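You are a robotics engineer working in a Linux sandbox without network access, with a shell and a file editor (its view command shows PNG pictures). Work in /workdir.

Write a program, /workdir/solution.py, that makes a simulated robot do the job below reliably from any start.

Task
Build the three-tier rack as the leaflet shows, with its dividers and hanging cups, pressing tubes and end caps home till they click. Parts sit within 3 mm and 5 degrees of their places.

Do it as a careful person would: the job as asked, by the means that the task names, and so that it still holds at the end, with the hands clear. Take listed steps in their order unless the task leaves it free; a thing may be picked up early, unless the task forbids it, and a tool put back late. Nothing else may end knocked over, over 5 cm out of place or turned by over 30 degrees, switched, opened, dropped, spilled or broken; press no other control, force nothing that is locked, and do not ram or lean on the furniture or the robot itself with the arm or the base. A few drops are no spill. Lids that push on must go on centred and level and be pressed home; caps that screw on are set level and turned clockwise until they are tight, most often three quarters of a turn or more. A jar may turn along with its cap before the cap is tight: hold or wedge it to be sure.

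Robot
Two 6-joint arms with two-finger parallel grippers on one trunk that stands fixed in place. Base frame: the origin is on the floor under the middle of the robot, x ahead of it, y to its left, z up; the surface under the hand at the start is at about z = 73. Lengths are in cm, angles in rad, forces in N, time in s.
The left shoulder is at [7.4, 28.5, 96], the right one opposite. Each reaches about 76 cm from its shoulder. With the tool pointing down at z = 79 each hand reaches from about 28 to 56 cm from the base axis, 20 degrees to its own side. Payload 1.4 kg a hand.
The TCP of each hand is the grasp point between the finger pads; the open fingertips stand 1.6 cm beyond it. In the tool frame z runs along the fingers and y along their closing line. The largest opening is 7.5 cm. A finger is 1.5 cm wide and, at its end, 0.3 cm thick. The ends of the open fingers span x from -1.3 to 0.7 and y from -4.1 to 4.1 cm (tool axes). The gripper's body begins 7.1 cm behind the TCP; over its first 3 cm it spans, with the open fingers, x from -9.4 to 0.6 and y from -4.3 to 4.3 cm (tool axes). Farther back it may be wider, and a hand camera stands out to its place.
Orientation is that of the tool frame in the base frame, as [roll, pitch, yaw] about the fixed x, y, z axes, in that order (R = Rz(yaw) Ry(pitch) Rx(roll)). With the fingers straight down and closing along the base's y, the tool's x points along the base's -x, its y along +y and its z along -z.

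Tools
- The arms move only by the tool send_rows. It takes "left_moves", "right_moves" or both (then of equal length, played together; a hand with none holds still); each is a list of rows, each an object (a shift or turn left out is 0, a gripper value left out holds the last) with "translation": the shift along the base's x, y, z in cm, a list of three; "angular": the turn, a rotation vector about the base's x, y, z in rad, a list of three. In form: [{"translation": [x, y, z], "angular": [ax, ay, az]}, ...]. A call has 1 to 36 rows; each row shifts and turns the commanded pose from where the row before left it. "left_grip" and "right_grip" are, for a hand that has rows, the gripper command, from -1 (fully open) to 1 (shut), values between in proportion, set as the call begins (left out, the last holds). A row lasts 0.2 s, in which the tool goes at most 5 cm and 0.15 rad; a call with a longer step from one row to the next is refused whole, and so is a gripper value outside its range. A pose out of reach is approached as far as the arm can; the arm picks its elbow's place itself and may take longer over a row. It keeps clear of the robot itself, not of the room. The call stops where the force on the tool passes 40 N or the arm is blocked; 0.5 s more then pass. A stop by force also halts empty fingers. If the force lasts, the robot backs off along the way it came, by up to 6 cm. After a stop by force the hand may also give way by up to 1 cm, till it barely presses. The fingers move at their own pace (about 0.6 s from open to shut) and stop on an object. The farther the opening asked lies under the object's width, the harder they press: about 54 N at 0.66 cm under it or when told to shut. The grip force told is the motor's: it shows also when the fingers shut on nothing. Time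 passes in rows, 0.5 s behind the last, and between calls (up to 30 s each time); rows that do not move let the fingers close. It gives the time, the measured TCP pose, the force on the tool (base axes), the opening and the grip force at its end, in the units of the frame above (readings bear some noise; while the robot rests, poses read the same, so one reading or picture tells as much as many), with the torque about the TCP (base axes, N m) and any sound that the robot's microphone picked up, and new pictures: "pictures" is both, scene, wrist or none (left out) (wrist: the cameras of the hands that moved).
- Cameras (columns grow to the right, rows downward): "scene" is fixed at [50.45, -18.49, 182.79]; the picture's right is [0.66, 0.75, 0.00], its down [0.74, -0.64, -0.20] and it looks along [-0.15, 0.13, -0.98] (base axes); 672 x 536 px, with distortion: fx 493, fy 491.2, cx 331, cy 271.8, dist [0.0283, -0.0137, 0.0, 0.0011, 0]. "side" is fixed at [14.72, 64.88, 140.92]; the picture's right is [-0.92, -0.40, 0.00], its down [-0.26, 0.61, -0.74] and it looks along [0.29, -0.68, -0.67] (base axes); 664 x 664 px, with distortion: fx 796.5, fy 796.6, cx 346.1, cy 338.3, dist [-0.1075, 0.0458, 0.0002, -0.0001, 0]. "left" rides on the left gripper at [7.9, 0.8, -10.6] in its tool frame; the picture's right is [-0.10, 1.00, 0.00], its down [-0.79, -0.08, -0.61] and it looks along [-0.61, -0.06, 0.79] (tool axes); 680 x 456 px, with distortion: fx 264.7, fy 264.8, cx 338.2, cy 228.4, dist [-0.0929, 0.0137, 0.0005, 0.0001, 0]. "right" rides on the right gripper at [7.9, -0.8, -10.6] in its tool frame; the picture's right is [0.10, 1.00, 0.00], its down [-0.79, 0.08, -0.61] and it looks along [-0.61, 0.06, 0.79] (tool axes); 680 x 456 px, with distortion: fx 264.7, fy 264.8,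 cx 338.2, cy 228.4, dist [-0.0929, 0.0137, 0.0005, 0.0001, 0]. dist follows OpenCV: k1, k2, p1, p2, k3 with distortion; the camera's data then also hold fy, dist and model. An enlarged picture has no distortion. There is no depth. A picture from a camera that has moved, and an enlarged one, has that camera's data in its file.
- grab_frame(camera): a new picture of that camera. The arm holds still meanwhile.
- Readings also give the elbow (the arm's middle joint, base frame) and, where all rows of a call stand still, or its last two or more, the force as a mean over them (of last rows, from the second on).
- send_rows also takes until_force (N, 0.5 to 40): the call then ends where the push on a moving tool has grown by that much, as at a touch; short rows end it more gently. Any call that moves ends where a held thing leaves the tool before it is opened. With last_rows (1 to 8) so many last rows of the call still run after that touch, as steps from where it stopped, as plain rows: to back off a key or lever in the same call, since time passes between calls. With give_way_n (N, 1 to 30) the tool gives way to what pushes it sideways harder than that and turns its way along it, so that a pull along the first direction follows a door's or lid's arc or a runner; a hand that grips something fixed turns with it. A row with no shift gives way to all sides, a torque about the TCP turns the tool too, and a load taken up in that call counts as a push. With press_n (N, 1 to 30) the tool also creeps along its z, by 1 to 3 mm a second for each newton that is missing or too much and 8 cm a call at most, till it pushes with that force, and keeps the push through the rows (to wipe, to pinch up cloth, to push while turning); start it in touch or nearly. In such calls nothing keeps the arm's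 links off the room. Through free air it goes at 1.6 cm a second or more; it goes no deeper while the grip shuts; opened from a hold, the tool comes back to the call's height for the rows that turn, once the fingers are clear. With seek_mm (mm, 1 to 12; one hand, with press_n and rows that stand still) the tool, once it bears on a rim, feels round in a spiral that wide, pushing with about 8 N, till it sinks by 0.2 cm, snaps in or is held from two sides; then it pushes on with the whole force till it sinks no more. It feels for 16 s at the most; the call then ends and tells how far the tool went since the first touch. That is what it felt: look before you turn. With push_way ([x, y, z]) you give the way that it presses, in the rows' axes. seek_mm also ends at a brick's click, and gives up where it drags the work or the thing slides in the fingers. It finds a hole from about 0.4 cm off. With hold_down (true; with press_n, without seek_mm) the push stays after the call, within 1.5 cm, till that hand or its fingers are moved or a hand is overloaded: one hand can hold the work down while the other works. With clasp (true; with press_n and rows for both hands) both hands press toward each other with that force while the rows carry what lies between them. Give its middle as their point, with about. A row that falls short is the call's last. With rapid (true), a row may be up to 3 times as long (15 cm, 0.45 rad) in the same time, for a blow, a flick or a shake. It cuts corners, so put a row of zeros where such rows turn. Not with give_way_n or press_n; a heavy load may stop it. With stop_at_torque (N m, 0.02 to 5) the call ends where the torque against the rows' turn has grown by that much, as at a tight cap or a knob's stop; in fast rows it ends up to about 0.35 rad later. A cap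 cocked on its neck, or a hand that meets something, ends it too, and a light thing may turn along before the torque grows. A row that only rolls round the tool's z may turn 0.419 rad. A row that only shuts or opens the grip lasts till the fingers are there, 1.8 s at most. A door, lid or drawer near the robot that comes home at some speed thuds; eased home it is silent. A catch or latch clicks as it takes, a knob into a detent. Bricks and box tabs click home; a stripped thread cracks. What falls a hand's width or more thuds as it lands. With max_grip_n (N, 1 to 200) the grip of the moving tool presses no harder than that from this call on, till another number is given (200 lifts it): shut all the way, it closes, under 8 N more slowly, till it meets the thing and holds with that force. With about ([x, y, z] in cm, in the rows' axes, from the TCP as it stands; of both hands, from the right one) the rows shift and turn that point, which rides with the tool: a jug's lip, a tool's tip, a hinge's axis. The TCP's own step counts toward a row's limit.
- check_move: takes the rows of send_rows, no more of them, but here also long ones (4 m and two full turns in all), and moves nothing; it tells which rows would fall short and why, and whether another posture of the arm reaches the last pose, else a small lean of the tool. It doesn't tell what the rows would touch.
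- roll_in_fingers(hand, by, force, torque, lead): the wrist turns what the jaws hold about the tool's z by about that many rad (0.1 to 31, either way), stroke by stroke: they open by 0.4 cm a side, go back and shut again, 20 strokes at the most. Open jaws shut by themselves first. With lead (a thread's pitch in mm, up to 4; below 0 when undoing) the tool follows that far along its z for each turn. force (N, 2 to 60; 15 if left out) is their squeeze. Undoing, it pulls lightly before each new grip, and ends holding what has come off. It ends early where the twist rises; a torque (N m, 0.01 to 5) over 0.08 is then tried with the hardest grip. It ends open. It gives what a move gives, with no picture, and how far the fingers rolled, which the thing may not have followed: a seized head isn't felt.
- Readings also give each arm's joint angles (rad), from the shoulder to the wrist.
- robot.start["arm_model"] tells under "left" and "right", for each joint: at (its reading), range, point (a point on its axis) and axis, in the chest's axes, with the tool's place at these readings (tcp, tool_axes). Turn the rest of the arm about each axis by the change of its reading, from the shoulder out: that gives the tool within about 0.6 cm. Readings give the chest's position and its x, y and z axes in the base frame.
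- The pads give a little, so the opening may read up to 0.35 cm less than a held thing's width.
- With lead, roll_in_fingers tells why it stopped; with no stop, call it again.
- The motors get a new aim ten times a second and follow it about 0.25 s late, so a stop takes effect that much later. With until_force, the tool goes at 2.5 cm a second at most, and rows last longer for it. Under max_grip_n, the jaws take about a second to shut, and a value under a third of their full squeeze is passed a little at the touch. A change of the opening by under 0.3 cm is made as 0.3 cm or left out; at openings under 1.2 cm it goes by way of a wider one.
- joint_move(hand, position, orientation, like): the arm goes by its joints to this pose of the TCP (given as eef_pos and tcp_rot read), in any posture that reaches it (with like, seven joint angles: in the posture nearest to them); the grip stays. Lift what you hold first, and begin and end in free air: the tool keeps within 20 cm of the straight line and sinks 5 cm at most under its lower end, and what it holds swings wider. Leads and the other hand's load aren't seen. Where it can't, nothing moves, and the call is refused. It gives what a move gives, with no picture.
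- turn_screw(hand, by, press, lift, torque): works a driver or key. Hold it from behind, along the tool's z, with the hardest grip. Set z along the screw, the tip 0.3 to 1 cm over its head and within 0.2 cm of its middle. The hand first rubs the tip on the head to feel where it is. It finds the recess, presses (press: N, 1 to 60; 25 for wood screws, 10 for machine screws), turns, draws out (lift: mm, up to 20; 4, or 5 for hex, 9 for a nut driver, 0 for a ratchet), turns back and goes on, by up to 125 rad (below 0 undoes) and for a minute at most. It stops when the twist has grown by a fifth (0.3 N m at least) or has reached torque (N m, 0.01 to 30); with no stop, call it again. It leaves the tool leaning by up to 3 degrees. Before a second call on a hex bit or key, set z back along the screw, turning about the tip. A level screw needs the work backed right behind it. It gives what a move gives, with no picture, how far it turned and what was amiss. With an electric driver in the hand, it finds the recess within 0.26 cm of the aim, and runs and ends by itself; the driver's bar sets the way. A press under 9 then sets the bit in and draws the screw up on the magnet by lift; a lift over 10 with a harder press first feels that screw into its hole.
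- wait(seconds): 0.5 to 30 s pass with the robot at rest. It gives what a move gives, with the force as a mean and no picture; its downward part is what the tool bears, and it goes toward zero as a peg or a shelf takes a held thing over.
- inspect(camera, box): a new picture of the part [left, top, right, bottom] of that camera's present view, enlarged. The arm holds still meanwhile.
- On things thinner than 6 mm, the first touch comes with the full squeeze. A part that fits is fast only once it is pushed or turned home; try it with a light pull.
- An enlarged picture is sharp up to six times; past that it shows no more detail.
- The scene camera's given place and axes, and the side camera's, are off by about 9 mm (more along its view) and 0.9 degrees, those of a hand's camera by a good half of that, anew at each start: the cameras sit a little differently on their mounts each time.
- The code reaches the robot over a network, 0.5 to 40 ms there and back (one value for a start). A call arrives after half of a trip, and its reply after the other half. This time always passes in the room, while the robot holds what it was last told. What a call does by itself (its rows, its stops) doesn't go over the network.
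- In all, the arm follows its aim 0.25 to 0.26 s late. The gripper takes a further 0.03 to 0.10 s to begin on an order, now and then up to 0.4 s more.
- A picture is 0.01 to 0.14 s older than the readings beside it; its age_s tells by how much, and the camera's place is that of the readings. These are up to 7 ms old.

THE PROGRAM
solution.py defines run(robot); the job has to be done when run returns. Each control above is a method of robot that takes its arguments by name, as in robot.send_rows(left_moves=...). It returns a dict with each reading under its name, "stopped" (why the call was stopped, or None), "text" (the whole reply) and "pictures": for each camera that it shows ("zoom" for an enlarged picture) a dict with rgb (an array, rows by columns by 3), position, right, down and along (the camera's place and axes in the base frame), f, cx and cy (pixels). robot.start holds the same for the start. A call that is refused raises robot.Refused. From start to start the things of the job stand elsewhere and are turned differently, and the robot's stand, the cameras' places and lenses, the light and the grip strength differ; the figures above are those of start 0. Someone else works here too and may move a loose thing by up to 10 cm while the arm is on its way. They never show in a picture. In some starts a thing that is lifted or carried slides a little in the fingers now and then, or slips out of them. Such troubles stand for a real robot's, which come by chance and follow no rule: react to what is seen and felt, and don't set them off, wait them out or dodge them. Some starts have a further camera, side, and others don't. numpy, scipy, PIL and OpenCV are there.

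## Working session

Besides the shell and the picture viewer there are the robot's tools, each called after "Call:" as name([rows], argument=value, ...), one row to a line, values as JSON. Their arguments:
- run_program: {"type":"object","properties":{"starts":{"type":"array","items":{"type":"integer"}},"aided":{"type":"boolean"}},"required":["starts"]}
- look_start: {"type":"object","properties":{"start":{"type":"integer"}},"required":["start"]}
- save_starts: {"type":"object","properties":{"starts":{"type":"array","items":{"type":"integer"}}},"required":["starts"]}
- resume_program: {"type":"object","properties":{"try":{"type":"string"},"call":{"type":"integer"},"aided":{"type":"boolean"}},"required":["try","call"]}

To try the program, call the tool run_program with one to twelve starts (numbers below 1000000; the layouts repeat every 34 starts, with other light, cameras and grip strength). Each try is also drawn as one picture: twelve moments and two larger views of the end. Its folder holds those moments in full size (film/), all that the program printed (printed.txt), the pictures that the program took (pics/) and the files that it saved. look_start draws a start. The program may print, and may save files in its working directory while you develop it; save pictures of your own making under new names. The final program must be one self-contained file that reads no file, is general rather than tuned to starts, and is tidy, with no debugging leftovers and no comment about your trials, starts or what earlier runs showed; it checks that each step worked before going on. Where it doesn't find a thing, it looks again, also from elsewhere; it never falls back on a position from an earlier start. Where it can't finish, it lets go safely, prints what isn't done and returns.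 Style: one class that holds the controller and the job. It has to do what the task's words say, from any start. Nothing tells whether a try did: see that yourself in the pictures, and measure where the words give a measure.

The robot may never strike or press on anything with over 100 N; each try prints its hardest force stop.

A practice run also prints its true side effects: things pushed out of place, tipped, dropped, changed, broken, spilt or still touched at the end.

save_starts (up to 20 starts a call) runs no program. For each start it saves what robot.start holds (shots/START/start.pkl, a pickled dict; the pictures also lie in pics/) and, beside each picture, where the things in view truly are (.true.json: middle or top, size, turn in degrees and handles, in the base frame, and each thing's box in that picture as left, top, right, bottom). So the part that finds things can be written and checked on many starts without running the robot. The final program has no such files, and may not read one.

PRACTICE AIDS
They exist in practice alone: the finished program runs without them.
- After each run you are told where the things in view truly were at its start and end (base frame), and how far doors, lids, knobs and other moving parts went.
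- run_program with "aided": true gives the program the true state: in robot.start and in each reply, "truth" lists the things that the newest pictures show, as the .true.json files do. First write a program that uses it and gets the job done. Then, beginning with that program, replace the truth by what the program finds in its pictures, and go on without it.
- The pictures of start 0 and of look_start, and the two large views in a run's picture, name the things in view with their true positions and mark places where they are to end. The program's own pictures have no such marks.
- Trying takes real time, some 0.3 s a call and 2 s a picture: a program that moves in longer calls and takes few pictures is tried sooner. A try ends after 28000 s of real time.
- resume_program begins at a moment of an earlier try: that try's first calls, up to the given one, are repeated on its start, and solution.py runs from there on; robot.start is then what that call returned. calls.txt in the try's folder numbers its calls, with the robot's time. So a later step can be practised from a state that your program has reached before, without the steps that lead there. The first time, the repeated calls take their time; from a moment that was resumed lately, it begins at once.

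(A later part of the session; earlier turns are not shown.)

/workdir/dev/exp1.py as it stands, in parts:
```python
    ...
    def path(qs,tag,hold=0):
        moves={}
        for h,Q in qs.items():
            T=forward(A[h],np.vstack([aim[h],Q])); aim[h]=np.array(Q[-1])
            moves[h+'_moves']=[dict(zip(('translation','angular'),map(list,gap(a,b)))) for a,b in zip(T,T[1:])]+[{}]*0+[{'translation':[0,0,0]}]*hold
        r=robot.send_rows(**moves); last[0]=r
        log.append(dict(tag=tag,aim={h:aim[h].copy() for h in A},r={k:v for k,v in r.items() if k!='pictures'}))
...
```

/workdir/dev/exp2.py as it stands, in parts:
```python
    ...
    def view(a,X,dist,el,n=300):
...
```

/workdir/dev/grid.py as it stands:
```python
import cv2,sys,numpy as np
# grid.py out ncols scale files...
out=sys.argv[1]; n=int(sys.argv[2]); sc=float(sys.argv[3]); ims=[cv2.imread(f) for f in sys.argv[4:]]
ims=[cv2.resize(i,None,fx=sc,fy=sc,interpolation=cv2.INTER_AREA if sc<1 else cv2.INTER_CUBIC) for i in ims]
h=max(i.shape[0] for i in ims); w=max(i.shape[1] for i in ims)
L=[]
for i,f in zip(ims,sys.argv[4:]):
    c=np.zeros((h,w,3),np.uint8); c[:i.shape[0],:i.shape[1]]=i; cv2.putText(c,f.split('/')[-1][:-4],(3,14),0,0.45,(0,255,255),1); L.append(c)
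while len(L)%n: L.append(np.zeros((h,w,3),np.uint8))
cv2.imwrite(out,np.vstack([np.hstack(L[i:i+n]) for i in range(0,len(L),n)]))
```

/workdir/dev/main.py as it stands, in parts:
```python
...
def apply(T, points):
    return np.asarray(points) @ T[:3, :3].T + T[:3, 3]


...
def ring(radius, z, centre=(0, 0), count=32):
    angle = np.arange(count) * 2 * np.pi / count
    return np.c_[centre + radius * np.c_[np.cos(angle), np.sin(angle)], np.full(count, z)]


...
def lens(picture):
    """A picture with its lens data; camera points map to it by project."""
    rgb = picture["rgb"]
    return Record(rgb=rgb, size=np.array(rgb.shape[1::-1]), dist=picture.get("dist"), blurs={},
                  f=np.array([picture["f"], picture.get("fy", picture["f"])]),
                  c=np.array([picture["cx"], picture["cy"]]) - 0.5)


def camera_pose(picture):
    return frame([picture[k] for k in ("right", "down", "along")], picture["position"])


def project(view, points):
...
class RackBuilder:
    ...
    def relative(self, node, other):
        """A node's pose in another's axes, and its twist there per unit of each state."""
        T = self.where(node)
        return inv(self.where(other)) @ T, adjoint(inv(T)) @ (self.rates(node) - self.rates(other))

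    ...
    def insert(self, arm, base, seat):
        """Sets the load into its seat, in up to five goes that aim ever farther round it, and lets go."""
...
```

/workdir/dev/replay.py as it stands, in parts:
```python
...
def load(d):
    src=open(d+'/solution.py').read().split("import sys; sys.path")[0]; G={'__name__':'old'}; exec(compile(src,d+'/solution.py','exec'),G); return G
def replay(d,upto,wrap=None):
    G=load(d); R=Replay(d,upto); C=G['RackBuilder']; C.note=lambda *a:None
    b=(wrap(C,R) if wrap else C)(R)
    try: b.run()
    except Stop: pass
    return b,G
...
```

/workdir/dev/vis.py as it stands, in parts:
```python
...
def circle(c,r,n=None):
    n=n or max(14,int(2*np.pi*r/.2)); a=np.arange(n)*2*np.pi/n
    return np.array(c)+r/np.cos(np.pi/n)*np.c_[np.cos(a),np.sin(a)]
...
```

```bash
cd /workdir; cat dev/hooks.py dev/devhooks.py dev/replay.py dev/u2.py dev/tr.sh dev/dry.sh
```

```text
import sys; sys.path.insert(0,'/workdir/dev')
from devlib import *
import devhooks
def run(robot): devhooks.run(robot,globals())
"""dev: logging subclass and truth-based start"""
import os,json,time,pickle,traceback,numpy as np,cv2
from devlib import Logged
def run(robot,G):
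    globals().update({k:v for k,v in G.items() if not k.startswith('__') and k!='run'})
    R=Logged(robot); out=open('log.txt','w',buffering=1); FAKE=type(robot).__name__=='Fake'; os.makedirs('ov',exist_ok=True)
    def L(*a): print('%4d %5.0f'%(R.n,R.last['time_s']),*[np.round(x,3) if isinstance(x,(float,np.ndarray)) else x for x in a],file=out)
    class Dev(RackBuilder):
        def note(s,*a): L(*a)
        def fit(s,view,part,*a,**k):
            f=super().fit(view,part,*a,**k)
            if f is None: L('   fit',view.eye.name,part.name,None); return f
            x=twist(inv(s.relative(part,view.eye)[0])@f.T)
            L('   fit'+'W'*bool(a),view.eye.name,part.name,'n',len(f.found),'q %.2f s %.1f blur %.1f'%(f.quality,f.surprise,f.blur),x)
            if not hasattr(view,'ov'): view.ov=(255*(view.rgb[...,::-1]/255.)**.75).astype(np.uint8)
            for p,ok in zip(project(view,apply(f.T,f.line.points)),f.found): cv2.circle(view.ov,tuple(np.round(p*8).astype(int)),6,(0,255,0) if ok else (0,0,255),-1,cv2.LINE_AA,3)
            cv2.imwrite('ov/%04d.jpg'%R.n,view.ov,[1,80]); return f
        def look(s,eye,*parts,**k):
            return [True]*len(parts) if FAKE else super().look(eye,*parts,**k)
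        def glide(s,arm,*p,**k):
            m=super().glide(arm,*p,**k); L('  glide',arm.name,'miss',m,'F',np.round(s.reading[arm.name+'_wrist_force']),'dq',np.round(1e3*(arm.aim-arm.q))); return m
        def push(s,arm,T,point,force):
            super().push(arm,T,point,force); r=s.reading
            L('  push',norm(force),'at',gap(T,s.where(arm))[0],'z',s.where(arm)[2,3],'F',np.round(r[arm.name+'_wrist_force']),{k:r[k] for k in r if k not in robot.start and 'mean' not in k and 'allow' not in k})
        def grip(s,arm,w):
            super().grip(arm,w)
            if FAKE and w==0: robot.w[arm.name]=arm.width=s.want
            L('  grip',arm.name,w,'->',arm.width,s.reading[arm.name+'_gripper_force'])
        def pick(s,m):
            T=s.where(m.part)@m.start; s.want=m.width; L('PICK',m.part.name,m.arm.name,T[:3,3],'z',T[:3,2],'strain',float(strain(m.arm,inverse(m.arm,T))),'cost',m.cost,'w',m.width,'to',twist(m.goal)); super().pick(m)
        def insert(s,arm,base,seat):
            T=s.where(base)@seat@inv(arm.load.local); L('INSERT',arm.load.name,arm.name,T[:3,3],'z',T[:3,2],'strain',float(strain(arm,inverse(arm,T)))); super().insert(arm,base,seat)
        def send(s,arm,*a,**k):
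            try: super().send(arm,*a,**k)
            finally:
                t=s.reading['text']
                for l in t.split('\n'):
                    if l and l.split(':')[0] not in robot.start and 'mean' not in l and 'allow' not in l.split(':')[0]: L('  TEXT',l[:200])
        def route(s,arm,goal):
            r=super().route(arm,goal)
            if r is None:
                ends=np.array([arm.q+arm.bias,goal]); ob=s.obstacles(arm); names=[p.name for p in s.parts+[s.table] if p.parent is not arm]+['deck']+['fence']*len(s.fences)+['arm']*4
                rs=np.array([s.room(arm,ends,s.bulk(arm),[o]) for o in ob]); L('  NOROUTE',arm.name,[(names[i],round(float(rs[i,k]),2)) for k,i in enumerate(rs.argmin(0))],ends[0].round(1),ends[1].round(1),strain(arm,ends))
            return r
        def shows_seated(s,*a): return FAKE or super().shows_seated(*a)
        def press(s,*a):
            r=super().press(*a); return True if FAKE else r
        def survey(s):
            if not FAKE:
                super().survey(); L('SURVEY missing',[p.name for p in s.missing]); pickle.dump([(p.name,s.where(p),p.parent and p.parent.name) for p in s.parts+[s.table]],open('survey.pkl','wb')); return
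            n=int(os.getcwd().split('start')[-1].split('_')[0]); rng=np.random.default_rng(n); n%=34
            for a in s.arms[::-1]: s.park(a)
            things=json.load(open(f'/workdir/shots/{n}/pics/000_scene.true.json'))['things']
            w=np.array([t['centre'] for t in things if 'white' in t['name']]); yaw=[t['yaw'] for t in things if 'white' in t['name']][0]
            W=pose((*w.mean(0)[:2],TABLE),(np.radians(yaw+90))*UP); s.put(s.table,None,W@pose((-14,-28,0)),np.zeros(6))
            s.fences=[fence(pose((MAT[0]+.5,0,0),(0,30*DEG,0)),(0,-70,0),(20,70,31)),fence(np.eye(4),(-16,MAT[1]+4,0),(34,90,10))]
            def new(name,parent,T):
                p=[p for p in s.missing if p.name==name][0]; s.put(p,parent,inv(s.where(parent))@T,IN_HOLDER); s.found(p); return p
            for t in things:
                k=t['name'].split(); name=k[0]+' tray' if k[1]=='rack' else 'cup' if k[-1]=='cup' else None
                if name: new(name,s.table,pose((*t['centre'][:2],TABLE),np.radians(t['yaw'])*UP)@pose(-s.kit[name][2]['shape'].centre*(1,1,0)))
            for name,h,off in (('divider','divider holder',(-10.5,0,0)),('white tube','holder',(0,0,0)),('blue tube','holder',(0,-58,0)),('cap','holder',(-10.5,-58,0))):
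                H=new(h,s.table,W@pose(off))
                for k,slot in enumerate(H.slots):
                    while name=='cap' and k in(0,3):
                        T=s.where(H)@pose((rng.uniform(-5,5),np.sign(k-1)*rng.uniform(9,14),0),rng.uniform(0,7)*UP)@s.kit[name][2]['rest']
                        if clearance(apply(T,s.kit[name][2]['skin']),[(s.where(p),p.shape) for p in s.parts]).min()>.15: new(name,s.table,T); L('lying',twist(inv(s.where(H))@T)); break
                    else: new(name,H,s.where(H)@slot)
    try: Dev(R).run()
    except Exception as e:
        L(traceback.format_exc()); print('ERR',str(e)[:100])
    L('cpu',time.process_time())
    if not FAKE: pickle.dump((R.light(robot.start),R.log),open('replies.pkl','wb'))
"""replay(run_dir, upto_call) -> builder in the state when that call was about to be made (same code as the run)"""
import sys,os,pickle,glob,numpy as np,cv2
sys.path.insert(0,'/workdir/dev'); np.set_printoptions(precision=2,suppress=True,linewidth=190)
class Stop(BaseException): pass
class Replay:
    class Refused(Exception): pass
    def __init__(s,d,upto):
        start,s.log=pickle.load(open(d+'/replies.pkl','rb')); s.n=0; s.upto=upto; s.files=sorted(glob.glob(d+'/pics/*.png'),key=lambda f:int(os.path.basename(f).split('_')[0])); s.start=s.fill(start)
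    def fill(s,r):
        P={}
        for k,p in r['pictures'].items():
            for f in s.files[:8]:
                im=cv2.imread(f)[...,::-1]
                if (im.shape,int(im.sum()))==p['rgb']: s.files.remove(f); P[k]=dict(p,rgb=im.copy()); break
            else: raise KeyError((s.n,k))
        return dict(r,pictures=P)
    def __getattr__(s,name):
        def call(**kw):
            if s.n+1>=s.upto or s.n>=len(s.log): raise Stop
            nm,k,r=s.log[s.n]; s.n+=1; assert nm==name,(s.n,nm,name); return s.fill(r)
        return call
def load(d):
    src=open(d+'/solution.py').read().split("import sys; sys.path")[0]; G={'__name__':'old'}; exec(compile(src,d+'/solution.py','exec'),G); return G
def replay(d,upto,wrap=None):
    G=load(d); R=Replay(d,upto); C=G['RackBuilder']; C.note=lambda *a:None
    b=(wrap(C,R) if wrap else C)(R)
    try: b.run()
    except Stop: pass
    return b,G
def modern(b):
    """the same state under the present code"""
    import main
    n=main.RackBuilder.__new__(main.RackBuilder); n.__dict__.update(b.__dict__); n.note=lambda *a:None; n.kit=main.kit()
    for p in n.nodes:
        if getattr(p,'name',0) in n.kit: vars(p).update(n.kit[p.name][2])
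    return n
from replay import *
def wrap(C,R):
    class W(C):
        def fit(s,view,part,*a):
            f=super().fit(view,part,*a)
            if part.name=='cap' and R.n==15:
                G=C.fit.__globals__; T=s.relative(part,view.eye)[0]; up=s.where(part)[2,:3]
                print([len(G['outline'](view,T,part.shape.edges,up,b).points) for b in ([],[(T,part.shape.solids)],s.blockers(view.eye,part))],len(part.shape.edges)); cv2.imwrite('dev/g.png',view.rgb[...,::-1])
            return f
    return W
b,G=replay('runs/020_start13',17,wrap)
#!/bin/bash
# tr.sh RUN : trouble lines of each start
for d in runs/$1_start*; do echo "== $d $(grep -c AGAIN $d/log.txt) again: $(grep AGAIN $d/log.txt | awk '{printf "%s@%s ", $4, $1}')"; grep -E "TROUBLE|NOROUTE|SURVEY missing \['|Trace|TEXT|seated.*False" $d/log.txt | grep -v "heard: snap" | cut -c1-${2:-130} | awk '{k=$0; sub(/^ *[0-9]+ +[0-9]+/,"",k); if(k!=p) print; p=k}' | head -${3:-9}; done
#!/bin/bash
# dry.sh N.. : kinematic dry runs, two at a time
cd /workdir; printf '%s\n' "$@" | xargs -P2 -I{} sh -c 'echo {} $(python3 dev/fake.py {} | sed "s/Not in place.*//; s/cpu.*//") picks $(grep -c PICK /tmp/fake_start{}/log.txt) trouble $(grep -c TROUBLE /tmp/fake_start{}/log.txt)' | sort -n | tr '\n' ';'
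```

```bash
cd /workdir; cat > dev/u3.py <<'E'
from replay import *
import sys
def wrap(C,R):
    class W(C):
        def fit(s,view,part,*a):
            G=C.fit.__globals__
            if part.name=='cap' and R.n<20 and view.eye.name=='scene':
                o=G['outline']
                def oo(view,T,*a,**k):
                    r=o(view,T,*a,**k); print('   outline',len(r.points),G['twist'](np.linalg.inv(s.relative(part,view.eye)[0])@T)); return r
                G['outline']=oo
                f=super().fit(view,part,*a); G['outline']=o
                print(R.n,f and (f.quality,f.blur)); cv2.imwrite('dev/g.png',view.rgb[...,::-1])
                return f
            return super().fit(view,part,*a)
    return W
b,G=replay('runs/020_start13',17,wrap)
E
cd dev && cd .. && python3 dev/u3.py; sed -n 1,60p runs/020_start13/log.txt | grep -v "fit " | cut -c1-150
```

```text
   outline 46 [-0.  0.  0. -0.  0. -0.]
   outline 0 [  0.43   1.94 -12.16  -0.    -0.01   0.01]
13 None
   outline 46 [-0.  0.  0. -0.  0. -0.]
   outline 0 [  0.61   3.25 -16.68   0.01   0.01  -0.01]
13 None
   outline 46 [-0.  0.  0. -0.  0. -0.]
   outline 44 [-0.13  0.22 -0.03  0.   -0.02  0.01]
   outline 0 [ 0.11  1.65 -7.18 -0.   -0.    0.  ]
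13 None
   outline 46 [-0. -0.  0. -0.  0. -0.]
   outline 0 [  0.68   5.05 -19.54   0.     0.    -0.  ]
13 None
   outline 47 [-0. -0.  0.  0. -0.  0.]
   outline 47 [ 0.1   0.77  2.75 -0.    0.    0.  ]
   outline 0 [-0.1  -0.71 -2.87 -0.   -0.   -0.  ]
15 None
   outline 46 [ 0.  0.  0.  0. -0.  0.]
   outline 46 [ 0.14  0.7   3.2  -0.   -0.   -0.01]
   outline 0 [-0.1  -0.6  -2.86 -0.   -0.    0.  ]
15 None
   outline 46 [ 0.  0. -0.  0. -0.  0.]
   outline 46 [ 0.24  1.14  5.74  0.01 -0.   -0.  ]
   outline 0 [-0.1  -0.56 -3.18 -0.   -0.    0.  ]
15 None
   outline 46 [-0.  0. -0.  0. -0.  0.]
   outline 0 [-0.44 -0.44 -3.9  -0.01  0.    0.01]
15 None
   7    10 locate green tray [32.518 22.331 75.4  ] 0.938 0.941 [1.828 1.829 0.531 1.384]
   8    10 locate pink tray [ 30.194 -40.653  75.365] 0.973 0.945 [1.9   0.749 1.899 0.584]
   9    10 locate cream tray [37.501 -6.376 75.359] 0.931 0.93 [1.846 0.54  0.524 0.784]
  10    10 locate cup [44.058  8.603 75.976] 0.862 0.776 [1.614 1.325 1.618 1.324]
  11    10 locate cup [ 32.615 -16.428  75.974] 0.894 0.736 [1.603 1.17  1.609 0.613]
  12    10 locate holder [57.433 22.077 74.452] 0.872 0.471 [ 1.335 -0.301  0.664  0.181]
  13    10 unpack white tube [1.385 1.331 1.314 1.371]
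  13    10 unpack blue tube [0.355 0.328 0.014 0.021]
  13    10 unpack cap [0. 0. 0. 0.]
  14    10 locate holder [ 45.624 -35.527  74.452] 0.953 0.666 [ 1.584 -0.266 -0.254 -0.442]
  15    10 unpack white tube [0. 0. 0. 0.]
  15    10 unpack blue tube [-0.384 -0.276 -0.265  0.   ]
```

```bash
cd /workdir; awk '$1>=495 && $1<=570' runs/020_start8/log.txt | grep -v "   fit" | cut -c1-220 | head -70
```

```text
 496   791   glide right miss [0.501 0.164 0.252] F [-1. -0.  2.] dq [-1. 15. -4. 12. -2. -2.]
 497   792   grip right 0 -> 1.94 54.1
 498   794   glide right miss [-0.164  0.083 -0.009] F [ 1.  0. -2.] dq [-2.  1. -0. -5.  0. -2.]
 499   794 INSERT cap right [ 28.868   7.99  103.325] z [ 0.747 -0.009 -0.665] strain 0.349
 501   804   grip left 7.5 -> 7.49 0.1
 504   806   glide right miss [-0.012  0.039  0.075] F [0. 1. 1.] dq [ 1. -1.  9. -6.  8. -0.]
 507   808   glide right miss [0.035 0.022 0.094] F [-0.  1.  0.] dq [ 2. -1. 14. -9. 10.  2.]
 508   810   push 3.0 at [-0.105  0.033 -0.352] z 103.368 F [0. 1. 2.] {}
 509   811   push 5.5 at [-0.098  0.032 -0.085] z 103.283 F [0. 1. 6.] {}
 510   812   push 8.0 at [ 0.009 -0.086 -0.159] z 103.123 F [0. 1. 6.] {}
 511   813   push 10.5 at [-0.148 -0.033 -0.202] z 103.024 F [ 0.  0. 10.] {}
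 512   814   push 13.0 at [-0.161 -0.015 -0.31 ] z 102.916 F [ 0.  1. 12.] {}
 513   815   push 15.5 at [-0.175 -0.045 -0.334] z 102.892 F [ 1.  2. 14.] {}
 514   817   push 18.0 at [-0.122 -0.114 -0.456] z 102.77 F [ 0.  2. 17.] {}
 515   818   push 20.5 at [-0.224 -0.133 -0.54 ] z 102.685 F [ 1.  2. 19.] {}
 516   819   push 23.0 at [-0.261 -0.223 -0.781] z 102.445 F [-0.  1. 20.] {}
 517   820   push 25.5 at [-0.297 -0.205 -0.882] z 102.343 F [-1.  2. 23.] {}
 518   821   push 28.0 at [-0.328 -0.122 -1.302] z 101.923 F [-0.  1. 25.] {}
 519   822   push 30.5 at [-0.413 -0.137 -1.283] z 101.942 F [-1.  3. 27.] {}
 521   825   TEXT stops so far: 1
 521   825 TROUBLE the right arm was stopped (stopped in row 3 (right hand): the arm was blocked (hand on something outside); the commanded pose is now the measured one)
 522   826   TEXT stops so far: 1
 522   826   glide right miss [-0.082  0.013 -0.232] F [ 1. -5. -2.] dq [ -2.   1. -10.   8.   0.   2.]
 522   826 PICK cap right [ 29.155   7.909 108.099] z [ 0.782 -0.    -0.624] strain 0.422 cost 1.328 w 1.92 to [ 30.023   7.874 101.673   0.016   0.003   3.14 ]
 522   826 INSERT cap right [ 28.859   7.883 103.226] z [ 0.751 -0.003 -0.661] strain 0.396
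 523   828   TEXT stops so far: 1
 523   828   grip left 7.5 -> 7.49 0.0
 526   830   TEXT stops so far: 1
 526   830   glide right miss [-0.022 -0.015 -0.132] F [0. 2. 0.] dq [ -1.  -8.   8. -11.  -1.  -9.]
 529   831   TEXT stops so far: 1
 529   831   glide right miss [-0.018  0.067 -0.152] F [-0.  1. -1.] dq [-3. -8.  2. -8. -1. -4.]
 530   833   TEXT stops so far: 1
 530   833   glide right miss [0.007 0.091 0.117] F [ 0.  1. -0.] dq [ -2.  -6.   9. -13.  -1.  -3.]
 531   834   TEXT stops so far: 1
 531   834   push 3.0 at [-0.115  0.005 -0.414] z 103.325 F [0. 1. 3.] {'stops so far': 1}
 532   835   TEXT stops so far: 1
 532   835   push 5.5 at [-0.154  0.066 -0.176] z 103.148 F [-0. -3.  4.] {'stops so far': 1}
 533   836   TEXT stops so far: 1
 533   836   push 8.0 at [-0.097  0.027 -0.206] z 103.016 F [-1.  0.  9.] {'stops so far': 1}
 534   838   TEXT stops so far: 1
 534   838   push 10.5 at [-0.156 -0.029 -0.211] z 103.011 F [ 0.  0. 10.] {'stops so far': 1}
 535   839   TEXT stops so far: 1
 535   839   push 13.0 at [-0.174 -0.041 -0.329] z 102.893 F [-0. -0. 13.] {'stops so far': 1}
 536   840   TEXT stops so far: 1
 536   840   push 15.5 at [-0.172 -0.04  -0.368] z 102.854 F [-1.  1. 17.] {'stops so far': 1}
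 537   841   TEXT stops so far: 1
 537   841   push 18.0 at [-0.2   -0.066 -0.505] z 102.717 F [-1. -0. 16.] {'stops so far': 1}
 538   842   TEXT stops so far: 1
 538   842   push 20.5 at [-0.238 -0.18  -0.659] z 102.563 F [-1.  1. 19.] {'stops so far': 1}
 539   843   TEXT stops so far: 1
 539   843   push 23.0 at [-0.259 -0.212 -0.78 ] z 102.442 F [-1.  1. 21.] {'stops so far': 1}
 540   844   TEXT stops so far: 1
 540   844   push 25.5 at [-0.341 -0.121 -0.905] z 102.317 F [-1.  2. 24.] {'stops so far': 1}
 542   847   TEXT stops so far: 2
 542   847 TROUBLE the right arm was stopped (stopped in row 3 (right hand): the arm was blocked (hand on something outside); the commanded pose is now the measured one)
 543   848   TEXT stops so far: 2
 543   848   glide right miss [ 0.005  0.01  -0.47 ] F [ 1.  0. -1.] dq [  0.  -2. -16.  15.   0.   4.]
 543   848 PICK cap right [ 28.893   7.844 107.323] z [ 0.771  0.005 -0.636] strain 0.455 cost 1.389 w 1.92 to [ 30.006   7.795 101.669  -0.016  -0.002  -3.137]
 543   848 INSERT cap right [ 28.838   7.796 103.222] z [ 0.752  0.002 -0.659] strain 0.426
 544   850   TEXT stops so far: 2
 544   850   grip left 7.5 -> 7.49 0.1
 547   852   TEXT stops so far: 2
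 547   852   glide right miss [-0.161 -0.062 -0.002] F [-1. -0.  0.] dq [-4.  1. -1. -8. -1.  1.]
 550   853   TEXT stops so far: 2
 550   853   glide right miss [ 0.228 -0.051  0.046] F [-0. -1.  0.] dq [-1.  6. -6. -5. -1. -1.]
 551   854   TEXT stops so far: 2
 551   854   glide right miss [0.134 0.083 0.164] F [-0. -1. -1.] dq [ 1.  6. -2. -2.  0.  4.]
 552   855   TEXT stops so far: 2
 552   855   glide right miss [0.055 0.074 0.104] F [-0.  0. -0.] dq [ 1.  4. -1.  1.  1.  4.]
 553   856   TEXT stops so far: 2
```

```bash
cd /workdir; awk '$1>=470 && $1<=507' runs/020_start8/log.txt | cut -c1-200 | head -70; ls runs/020_start8/ov | awk -F. '$1>=490 && $1<=530' | tr '\n' ' '; ls runs/020_start8 runs/020_start8/film
```

```text
 470   741   glide right miss [-0.015  0.005 -0.057] F [-1.  0.  0.] dq [ 3. 14. -5. -1.  6. -3.]
 471   742   grip right 0 -> 1.94 53.9
 472   743   glide right miss [-0.087 -0.066 -0.087] F [ 0. -0. -1.] dq [ 2. -1. -2.  0.  0.  0.]
 473   743    fit right cap n 90 q 0.77 s 0.5 blur 7.3 [ 0.23   0.005  0.013 -0.     0.002  0.   ]
 473   743    fitW right cap n 90 q 0.77 s 0.4 blur 15.9 [ 0.234  0.005  0.012 -0.     0.003  0.   ]
 473   743 INSERT cap right [ 37.218   7.795 103.311] z [ 0.734  0.192 -0.652] strain 0.0
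 476   759   grip left 7.5 -> 7.49 0.0
 478   766    fit right pink tray n 338 q 0.87 s 1.9 blur 5.7 [-0.     0.068  0.087 -0.003 -0.009 -0.006]
 478   766    fit right cap n 90 q 0.71 s 0.3 blur 1.7 [ 0.145  0.003 -0.015  0.001 -0.003 -0.   ]
 478   766    fitW right cap n 91 q 0.70 s 1.4 blur 7.6 [ 0.885  0.013 -0.237  0.001 -0.054  0.   ]
 479   766    fit left pink tray n 415 q 0.87 s 0.6 blur 6.1 [-0.027  0.031 -0.076 -0.002 -0.001 -0.   ]
 479   766    fit left cap n 117 q 0.71 s 1.5 blur 4.1 [ 0.089  0.028 -0.106 -0.002 -0.004 -0.   ]
 479   766    fitW left cap n 117 q 0.68 s 0.3 blur 15.3 [ 0.098 -0.029 -0.107 -0.001 -0.003 -0.   ]
 480   767   glide right miss [ 0.103 -0.085  0.001] F [1. 1. 1.] dq [  3. -13.  23. -22.  -0.   5.]
 481   767    fit right pink tray n 356 q 0.88 s 1.0 blur 2.9 [-0.05  -0.056  0.003  0.    -0.001 -0.001]
 481   767    fit right cap n 90 q 0.66 s 0.3 blur 0.7 [ 0.08   0.004 -0.009 -0.    -0.     0.   ]
 481   767    fitW right cap n 92 q 0.52 s 0.4 blur 7.4 [ 0.125  0.004 -0.191  0.001  0.01   0.   ]
 482   767    fit left pink tray n 416 q 0.79 s 0.6 blur 1.2 [ 0.084  0.014  0.009 -0.001 -0.    -0.   ]
 482   767    fitW left pink tray n 415 q 0.79 s 0.2 blur 23.4 [ 0.075  0.031  0.009 -0.001 -0.001 -0.003]
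 482   767    fit left cap n 85 q 0.72 s 1.1 blur 1.9 [ 0.004  0.072 -0.043 -0.002  0.002  0.   ]
 482   767    fitW left cap n 84 q 0.74 s 0.1 blur 18.2 [ 0.012  0.019 -0.047 -0.001  0.004  0.   ]
 483   769   glide right miss [-0.075  0.036  0.181] F [0. 2. 1.] dq [ -0.  -5.  13. -11.  -5.   3.]
 484   770   push 3.0 at [-0.085 -0.054 -0.534] z 103.415 F [3. 3. 2.] {}
 485   772   push 5.5 at [-0.061 -0.027 -0.093] z 103.323 F [2. 2. 5.] {}
 486   773   push 8.0 at [-0.051 -0.069 -0.229] z 103.139 F [0. 1. 8.] {}
 487   775   push 10.5 at [-0.167 -0.138 -0.377] z 102.992 F [0. 0. 9.] {}
 488   776   TEXT heard: snap
 488   776   push 13.0 at [-0.211 -0.166 -0.51 ] z 102.859 F [ 0.  0. 11.] {'heard': 'snap'}
 489   778   push 0.0 at [ 0.008 -0.017 -0.054] z 103.315 F [-1. -1. -2.] {}
 490   779   grip right 4.1 -> 4.13 0.0
 491   781   glide right miss [ 0.046  0.106 -0.151] F [2. 1. 1.] dq [ 1. -6.  2.  2.  3.  5.]
 491   781 PICK cap right [ 45.612 -14.743  75.071] z [ 0.391  0.51  -0.766] strain 0.0 cost 3.165 w 2.1 to [ 30.012   7.976 101.669   0.017   0.004   3.132]
 491   781   grip right 4.1 -> 4.13 0.2
 493   788    fit right cap n 38 q 0.68 s 2.1 blur 6.3 [ 0.104 -0.4   -0.041 -0.004 -0.    -0.002]
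 493   788    fitW right cap n 38 q 0.68 s 0.6 blur 23.5 [ 0.079 -0.404  0.021 -0.016  0.    -0.   ]
 494   790   glide right miss [-0.23  -0.016  0.33 ] F [-1.  0.  0.] dq [ -2.  17. -11.  -2.  -4.  -1.]
 495   790    fit right cap n 32 q 0.78 s 1.8 blur 4.6 [ 0.004 -0.252 -0.108 -0.003  0.     0.   ]
 495   790    fitW right cap n 33 q 0.73 s 0.4 blur 23.8 [-0.016 -0.261 -0.044 -0.017  0.     0.   ]
 496   791   glide right miss [0.501 0.164 0.252] F [-1. -0.  2.] dq [-1. 15. -4. 12. -2. -2.]
 497   792   grip right 0 -> 1.94 54.1
 498   794   glide right miss [-0.164  0.083 -0.009] F [ 1.  0. -2.] dq [-2.  1. -0. -5.  0. -2.]
 499   794    fit right cap n 34 q 0.82 s 1.9 blur 6.7 [-0.41   0.005  0.327 -0.001  0.019 -0.   ]
 499   794 INSERT cap right [ 28.868   7.99  103.325] z [ 0.747 -0.009 -0.665] strain 0.349
 501   804   grip left 7.5 -> 7.49 0.1
 502   804    fit right pink tray n 685 q 0.88 s 1.9 blur 5.8 [-0.152 -0.113 -0.181 -0.002 -0.007  0.01 ]
 502   804    fit right cap n 35 q 0.97 s 0.6 blur 2.9 [ 0.065 -0.007  0.295 -0.001  0.     0.   ]
 503   804    fit left pink tray n 372 q 0.81 s 1.0 blur 2.4 [ 0.17  -0.035  0.006 -0.     0.     0.001]
 503   804    fit left cap n 114 q 0.72 s 1.6 blur 5.3 [-0.029 -0.426 -0.064  0.    -0.009 -0.002]
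 503   804    fitW left cap n 114 q 0.67 s 0.7 blur 15.3 [-0.044 -0.379 -0.058 -0.    -0.015 -0.   ]
 504   806   glide right miss [-0.012  0.039  0.075] F [0. 1. 1.] dq [ 1. -1.  9. -6.  8. -0.]
 505   806    fit right pink tray n 643 q 0.92 s 1.3 blur 2.8 [-0.089 -0.047 -0.023 -0.    -0.003 -0.001]
 505   806    fit right cap n 36 q 0.94 s 0.5 blur 1.2 [ 0.055 -0.006  0.19  -0.001  0.     0.   ]
 506   806    fit left pink tray n 383 q 0.80 s 0.7 blur 2.3 [ 0.118  0.038  0.001 -0.     0.    -0.001]
 506   806    fit left cap n 102 q 0.72 s 1.2 blur 2.6 [-0.031 -0.214 -0.036  0.    -0.002 -0.001]
 506   806    fitW left cap n 103 q 0.75 s 0.3 blur 17.9 [-0.036 -0.193 -0.035  0.    -0.005 -0.   ]
 507   808   glide right miss [0.035 0.022 0.094] F [-0.  1.  0.] dq [ 2. -1. 14. -9. 10.  2.]
0493.jpg 0495.jpg 0499.jpg 0502.jpg 0503.jpg 0505.jpg 0506.jpg 0524.jpg 0525.jpg 0527.jpg 0528.jpg runs/020_start8:
calls.txt
film
film.png
log.txt
ov
pics
printed.txt
replies.pkl
solution.py
survey.pkl

runs/020_start8/film:
00_0s.png
01_30s.png
02_60s.png
03_103s.png
04_155s.png
05_223s.png
06_291s.png
07_416s.png
08_577s.png
09_765s.png
10_850s.png
11_974s.png
```

```bash
cd /workdir; d=runs/020_start8/ov; python3 dev/grid.py dev/g.png 3 0.75 $d/0493.jpg $d/0495.jpg $d/0499.jpg $d/0505.jpg $d/0506.jpg $d/0482.jpg
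```

```text
(no output)
```

View /workdir/dev/g.png

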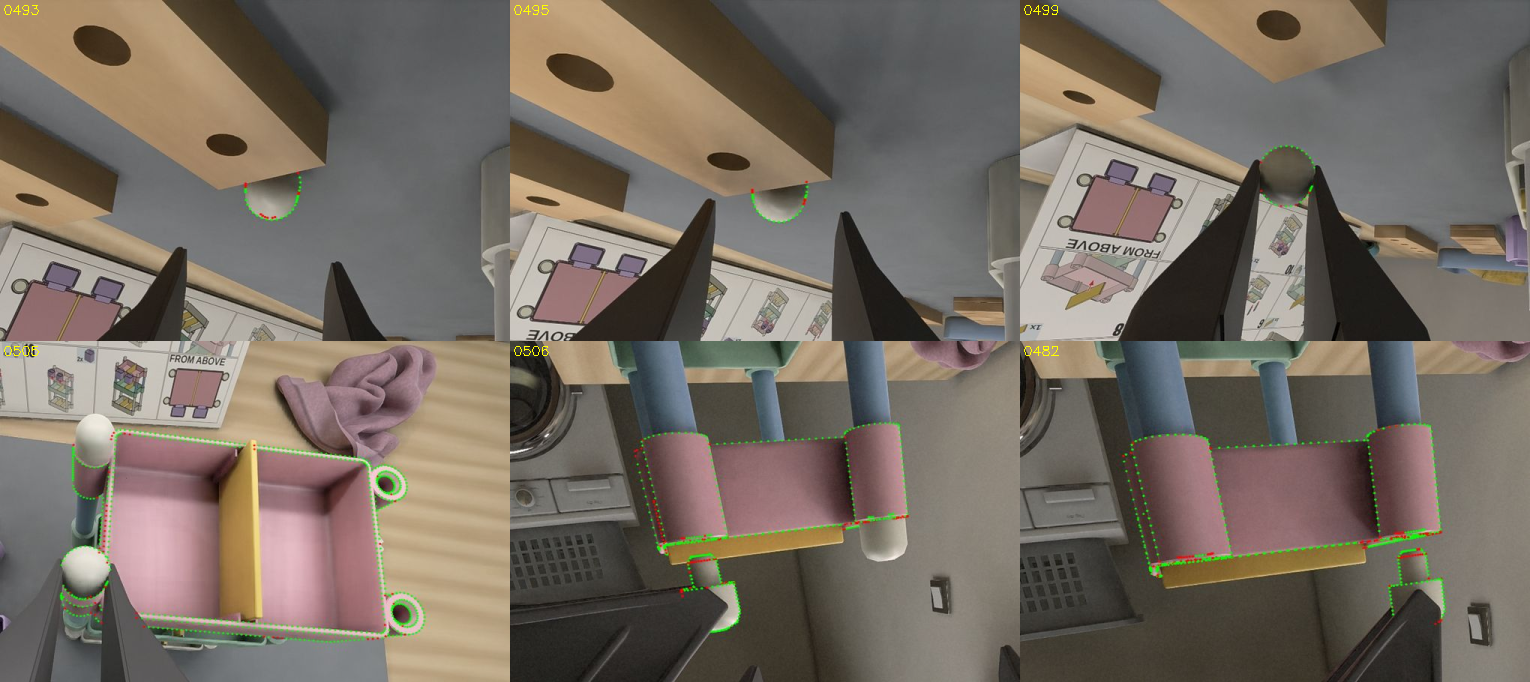

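```bash
cd /workdir; awk '$1>=660 && $1<=680' runs/020_start12/log.txt | grep -v "   fit" | cut -c1-260 | head -24; echo; grep -h "push.*snap" runs/018*/log.txt runs/020*/log.txt | awk '{print $4}' | sort -n | uniq -c | tr '\n' ';'; echo; awk '$1>=68 && $1<=78' runs/020_start12/log.txt | cut -c1-200; echo;  awk '$1>=268 && $1<=284' runs/020_start14/log.txt | cut -c1-200
```

```text
 660  1016   grip left 0 -> 0.21 51.0
 661  1017   glide left miss [-0.011  0.15  -0.521] F [ 0.  0. -1.] dq [  4. -16.   6.  -3.   2.  -0.]
 662  1017 INSERT cup left [ 25.355   3.308 101.425] z [-0.006 -0.499 -0.866] strain 0.0
 665  1034   grip right 7.5 -> 7.49 0.0
 667  1050   TEXT right hand out of reach, approached as far as the arm can: row 25 (row 25: the arm would meet the robot's body; short by 0.3 cm and 0.017 rad)
 668  1051 TROUBLE the right arm was stopped (it fell short)
 669  1053   glide left miss [ 0.172  0.175 -0.12 ] F [-0.  1. -2.] dq [ 7. -0. -3. -1. -0.  7.]
 669  1053 PICK cup left [ 24.546   3.676 109.49 ] z [-0.006 -0.492 -0.871] strain 0.483 cost 0.436 w 0.21 to [26.877  2.702 97.171 -0.005  0.007 -1.577]
 669  1053 INSERT cup left [ 25.355   3.308 101.425] z [-0.006 -0.499 -0.866] strain 0.0
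 670  1054   grip right 7.5 -> 7.49 0.1
 671  1055   TEXT right hand out of reach, approached as far as the arm can: row 1 (row 1: the arm would meet the robot's body; short by 0.8 cm and 0.017 rad)
 672  1056 TROUBLE the right arm was stopped (it fell short)
 673  1057   glide left miss [ 0.195  0.047 -0.141] F [-0.  1. -1.] dq [ 5. -2. -4.  3. -0.  6.]
 673  1057 PICK cup left [ 24.66    3.544 109.228] z [-0.007 -0.49  -0.872] strain 0.454 cost 0.436 w 0.21 to [26.877  2.702 97.171 -0.005  0.007 -1.577]
 673  1057 INSERT cup left [ 25.355   3.308 101.425] z [-0.006 -0.499 -0.866] strain 0.0
 674  1059   grip right 7.5 -> 7.49 0.1
 675  1060   TEXT right hand out of reach, approached as far as the arm can: row 1 (row 1: the arm would meet the robot's body; short by 0.7 cm and 0.017 rad)
 675  1060 TROUBLE the right arm was stopped (it fell short)
 676  1061   glide left miss [ 0.241  0.034 -0.14 ] F [-1.  0. -1.] dq [ 6. -8.  5. -3. -0.  4.]
 676  1061 PICK cup left [ 24.775   3.477 109.249] z [-0.012 -0.488 -0.873] strain 0.488 cost 0.436 w 0.21 to [26.877  2.702 97.171 -0.005  0.007 -1.577]
 676  1061 INSERT cup left [ 25.355   3.308 101.425] z [-0.006 -0.499 -0.866] strain 0.0
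 677  1062   grip right 7.5 -> 7.49 0.1
 678  1063   TEXT right hand out of reach, approached as far as the arm can: row 1 (row 1: the arm would meet the robot's body; short by 0.9 cm and 0.017 rad)
 678  1063 TROUBLE the right arm was stopped (it fell short)

      3 5.5;     26 8.0;     74 10.5;     27 13.0;      1 33.0;
  68    84   grip right 2.25 -> 2.2 0.0
  72    99    fit right cup n 399 q 0.82 s 1.2 blur 9.1 [ 0.088  0.23  -0.04   0.008 -0.003  0.003]
  73   100   glide right miss [ 0.061 -0.065 -0.016] F [1. 0. 0.] dq [ 2.  5. -9.  6. -2. -3.]
  74   100    fit right cup n 406 q 0.87 s 1.1 blur 5.4 [ 0.072  0.106  0.035  0.005 -0.     0.004]
  75   102   glide right miss [0.11  0.221 0.624] F [2. 3. 4.] dq [ 1. 11.  8. -9. -5. -6.]
  75   102 TROUBLE the fingers do not get to the cup
  75   102   grip right 2.25 -> 2.2 0.0
  76   104   glide right miss [-0.16   0.013 -0.106] F [-5. -9. -0.] dq [-2. -2. -1. -1.  2. -5.]
  76   104 PICK cup right [49.951 12.152 77.243] z [ 0.317  0.561 -0.765] strain 0.0 cost 0.838 w 5.0 to [ 49.828 -15.291  73.512   0.      0.     -2.567]
  77   105   grip right 7.0 -> 7.01 0.1

 268   404   grip right 2.25 -> 2.3 0.1
 271   418    fit right green tray n 776 q 0.78 s 1.5 blur 5.1 [ 0.086  0.09   0.235 -0.003  0.002 -0.001]
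 271   418    fitW right green tray n 776 q 0.79 s 1.2 blur 19.8 [ 0.087  0.088  0.236 -0.004  0.002 -0.001]
 272   420   glide right miss [-0.157 -0.01   0.278] F [-0. -2.  1.] dq [-3.  6. -0. -7. -1.  1.]
 273   420    fit right green tray n 735 q 0.79 s 0.9 blur 3.7 [ 0.012 -0.031  0.105 -0.     0.    -0.   ]
 273   420    fitW right green tray n 735 q 0.78 s 0.7 blur 21.9 [ 0.013 -0.033  0.107 -0.    -0.    -0.   ]
 274   421   glide right miss [0.088 0.033 0.006] F [-2. -1.  0.] dq [-0.  4.  3. -8.  4. -2.]
 275   422   grip right 0 -> 0.25 60.1
 276   424   glide right miss [-0.335 -0.822 -1.237] F [ 0.  1. -2.] dq [  2. -23.  -2. -18.  -0.   2.]
 277   424    fit right green tray n 585 q 0.72 s 0.6 blur 8.1 [-0.015 -0.082 -0.097 -0.001  0.002  0.001]
 277   424    fitW right green tray n 585 q 0.71 s 0.5 blur 17.9 [-0.022 -0.077 -0.104 -0.001  0.003  0.001]
 277   424 INSERT green tray right [33.77  -9.804 90.213] z [ 0.34  -0.001 -0.94 ] strain 0.0
 279   427 TROUBLE the right arm was stopped (stopped in row 6 (right hand): the held thing left the tool; the commanded pose is now the measured one)
 283   436    fit scene green tray n 854 q 0.89 s 0.7 blur 10.7 [ 0.081 -0.084 -0.058 -0.002  0.001 -0.044]
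 283   436    fit scene green tray n 855 q 0.88 s 6.9 blur 10.2 [ 0.758  2.506  0.02  -0.001  0.     0.305]
 283   436    fit scene green tray n 801 q 0.26 s 1.6 blur 11.0 [-0.043  0.527  0.378  0.     0.001 -0.068]
 283   436    fit scene green tray n 832 q 0.21 s 3.1 blur 10.3 [-0.729 -0.446  0.435 -0.     0.001  0.177]
 283   436 locate green tray [28.994 17.591 75.309] 0.891 0.866 [1.715 1.704 0.562 0.48 ]
 283   436 PICK green tray left [23.806 14.974 76.472] z [ 0.04  -0.498 -0.866] strain 0.076 cost 0.692 w 0.25 to [33.723 -1.935 87.109  0.001  0.004  1.579]
 284   438   grip left 2.25 -> 2.25 0.0
```

```bash
cd /workdir; cat > dev/u4.py <<'E'
import pickle,numpy as np
np.set_printoptions(precision=2,suppress=True,linewidth=190)
start,log=pickle.load(open('runs/020_start12/replies.pkl','rb'))
for n in (665,666,667,668,671,672,675):
    nm,k,r=log[n-1]; print(n,nm,len(k.get('right_moves',[])),np.array(r['right_eef_pos']),np.array(r['right_tcp_rot']),np.array(r['right_joint angles']),np.array(r['right_elbow']),r['stopped'])
print(start['arm_model']['right']['range'])
E
python3 dev/u4.py; ls runs/020_start12/film
```

```text
665 send_rows 1 [ 20.9  -59.88 102.26] [3.13 0.38 1.97] [-1.11  0.07  0.    1.59  1.11  1.58  0.05] [  7.68 -33.42 122.29] None
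666 send_rows 36 [ 30.61 -24.55 105.04] [-2.55  0.55 -3.01] [ 0.62 -0.13  0.    1.78  1.33  2.34  0.59] [  4.7  -30.89 122.2 ] None
667 send_rows 31 [ 12.22  -2.17 116.54] [ 2.84  1.12 -2.89] [ 1.8  -0.31  0.    1.62  1.18  2.6   0.98] [  7.39 -35.89 121.12] None
668 joint_move 0 [ 12.19  -2.17 116.54] [ 2.84  1.12 -2.89] [ 1.8  -0.31  0.    1.62  1.18  2.6   0.98] [  7.39 -35.89 121.12] None
671 send_rows 7 [ 12.23  -2.08 116.51] [ 2.84  1.12 -2.9 ] [ 1.8  -0.31  0.    1.62  1.17  2.6   0.98] [  7.39 -35.89 121.12] None
672 joint_move 0 [ 12.21  -2.1  116.5 ] [ 2.84  1.12 -2.89] [ 1.8  -0.31  0.    1.62  1.18  2.6   0.98] [  7.39 -35.89 121.12] None
675 send_rows 7 [ 12.21  -2.1  116.5 ] [ 2.84  1.12 -2.89] [ 1.8  -0.31  0.    1.62  1.18  2.6   0.98] [  7.39 -35.89 121.12] None
[[-2.58309, 3.01942], [-1.53589, 2.05949], [0.0, 0.0], [0.03491, 3.05433], [-1.53589, 1.53589], [0.03491, 3.10669], [-2.05949, 2.05949]]
00_0s.png
01_25s.png
02_65s.png
03_105s.png
04_164s.png
05_230s.png
06_370s.png
07_520s.png
08_678s.png
09_809s.png
10_948s.png
11_1095s.png
```

View /workdir/runs/020_start12/film.png

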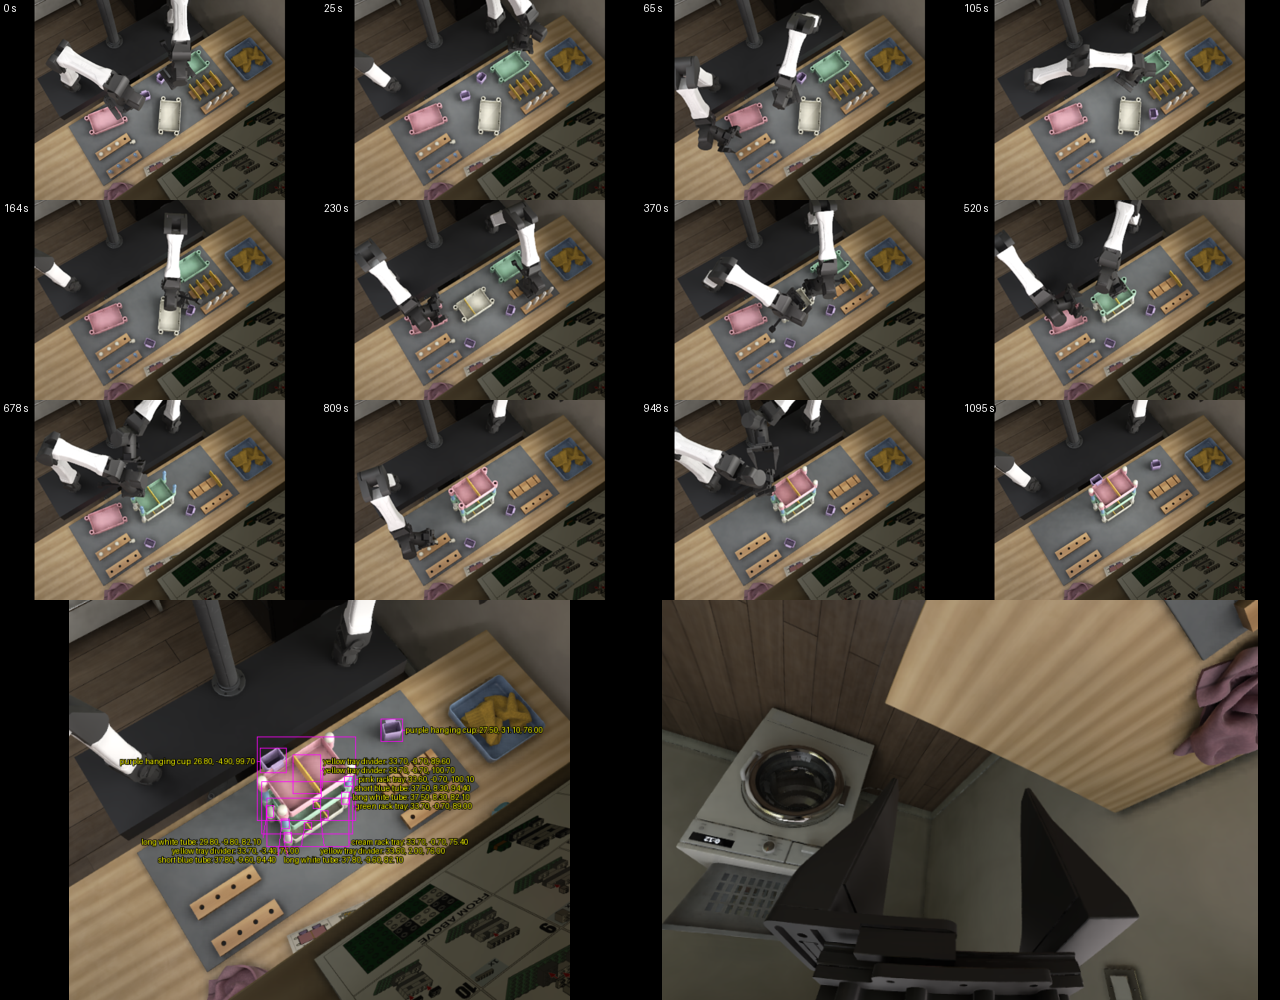

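```bash
cd /workdir; cat > dev/u5.py <<'E'
import sys; sys.path.insert(0,'dev')
from main import *
import pickle
ims=[]
for n,cam in ((0,'scene'),(0,'side'),(12,'scene'),(21,'scene')):
    s=pickle.load(open(f'shots/{n}/start.pkl','rb'))
    if cam not in s['pictures']: continue
    p=s['pictures'][cam]; v=lens(p); C=inv(camera_pose(p)); im=p['rgb'][...,::-1].copy()
    for z in (80,85,90,100,110,120,130):
        for u in project(v,apply(C,ring(3,z,(0,0),16))): cv2.circle(im,tuple(u.round().astype(int).tolist()),1,(0,255,0),-1)
    ims.append(cv2.resize(im,(672,536)))
cv2.imwrite('dev/g.png',np.vstack([np.hstack(ims[:2]),np.hstack(ims[2:4])]))
E
python3 dev/u5.py
```

```text
(no output)
```

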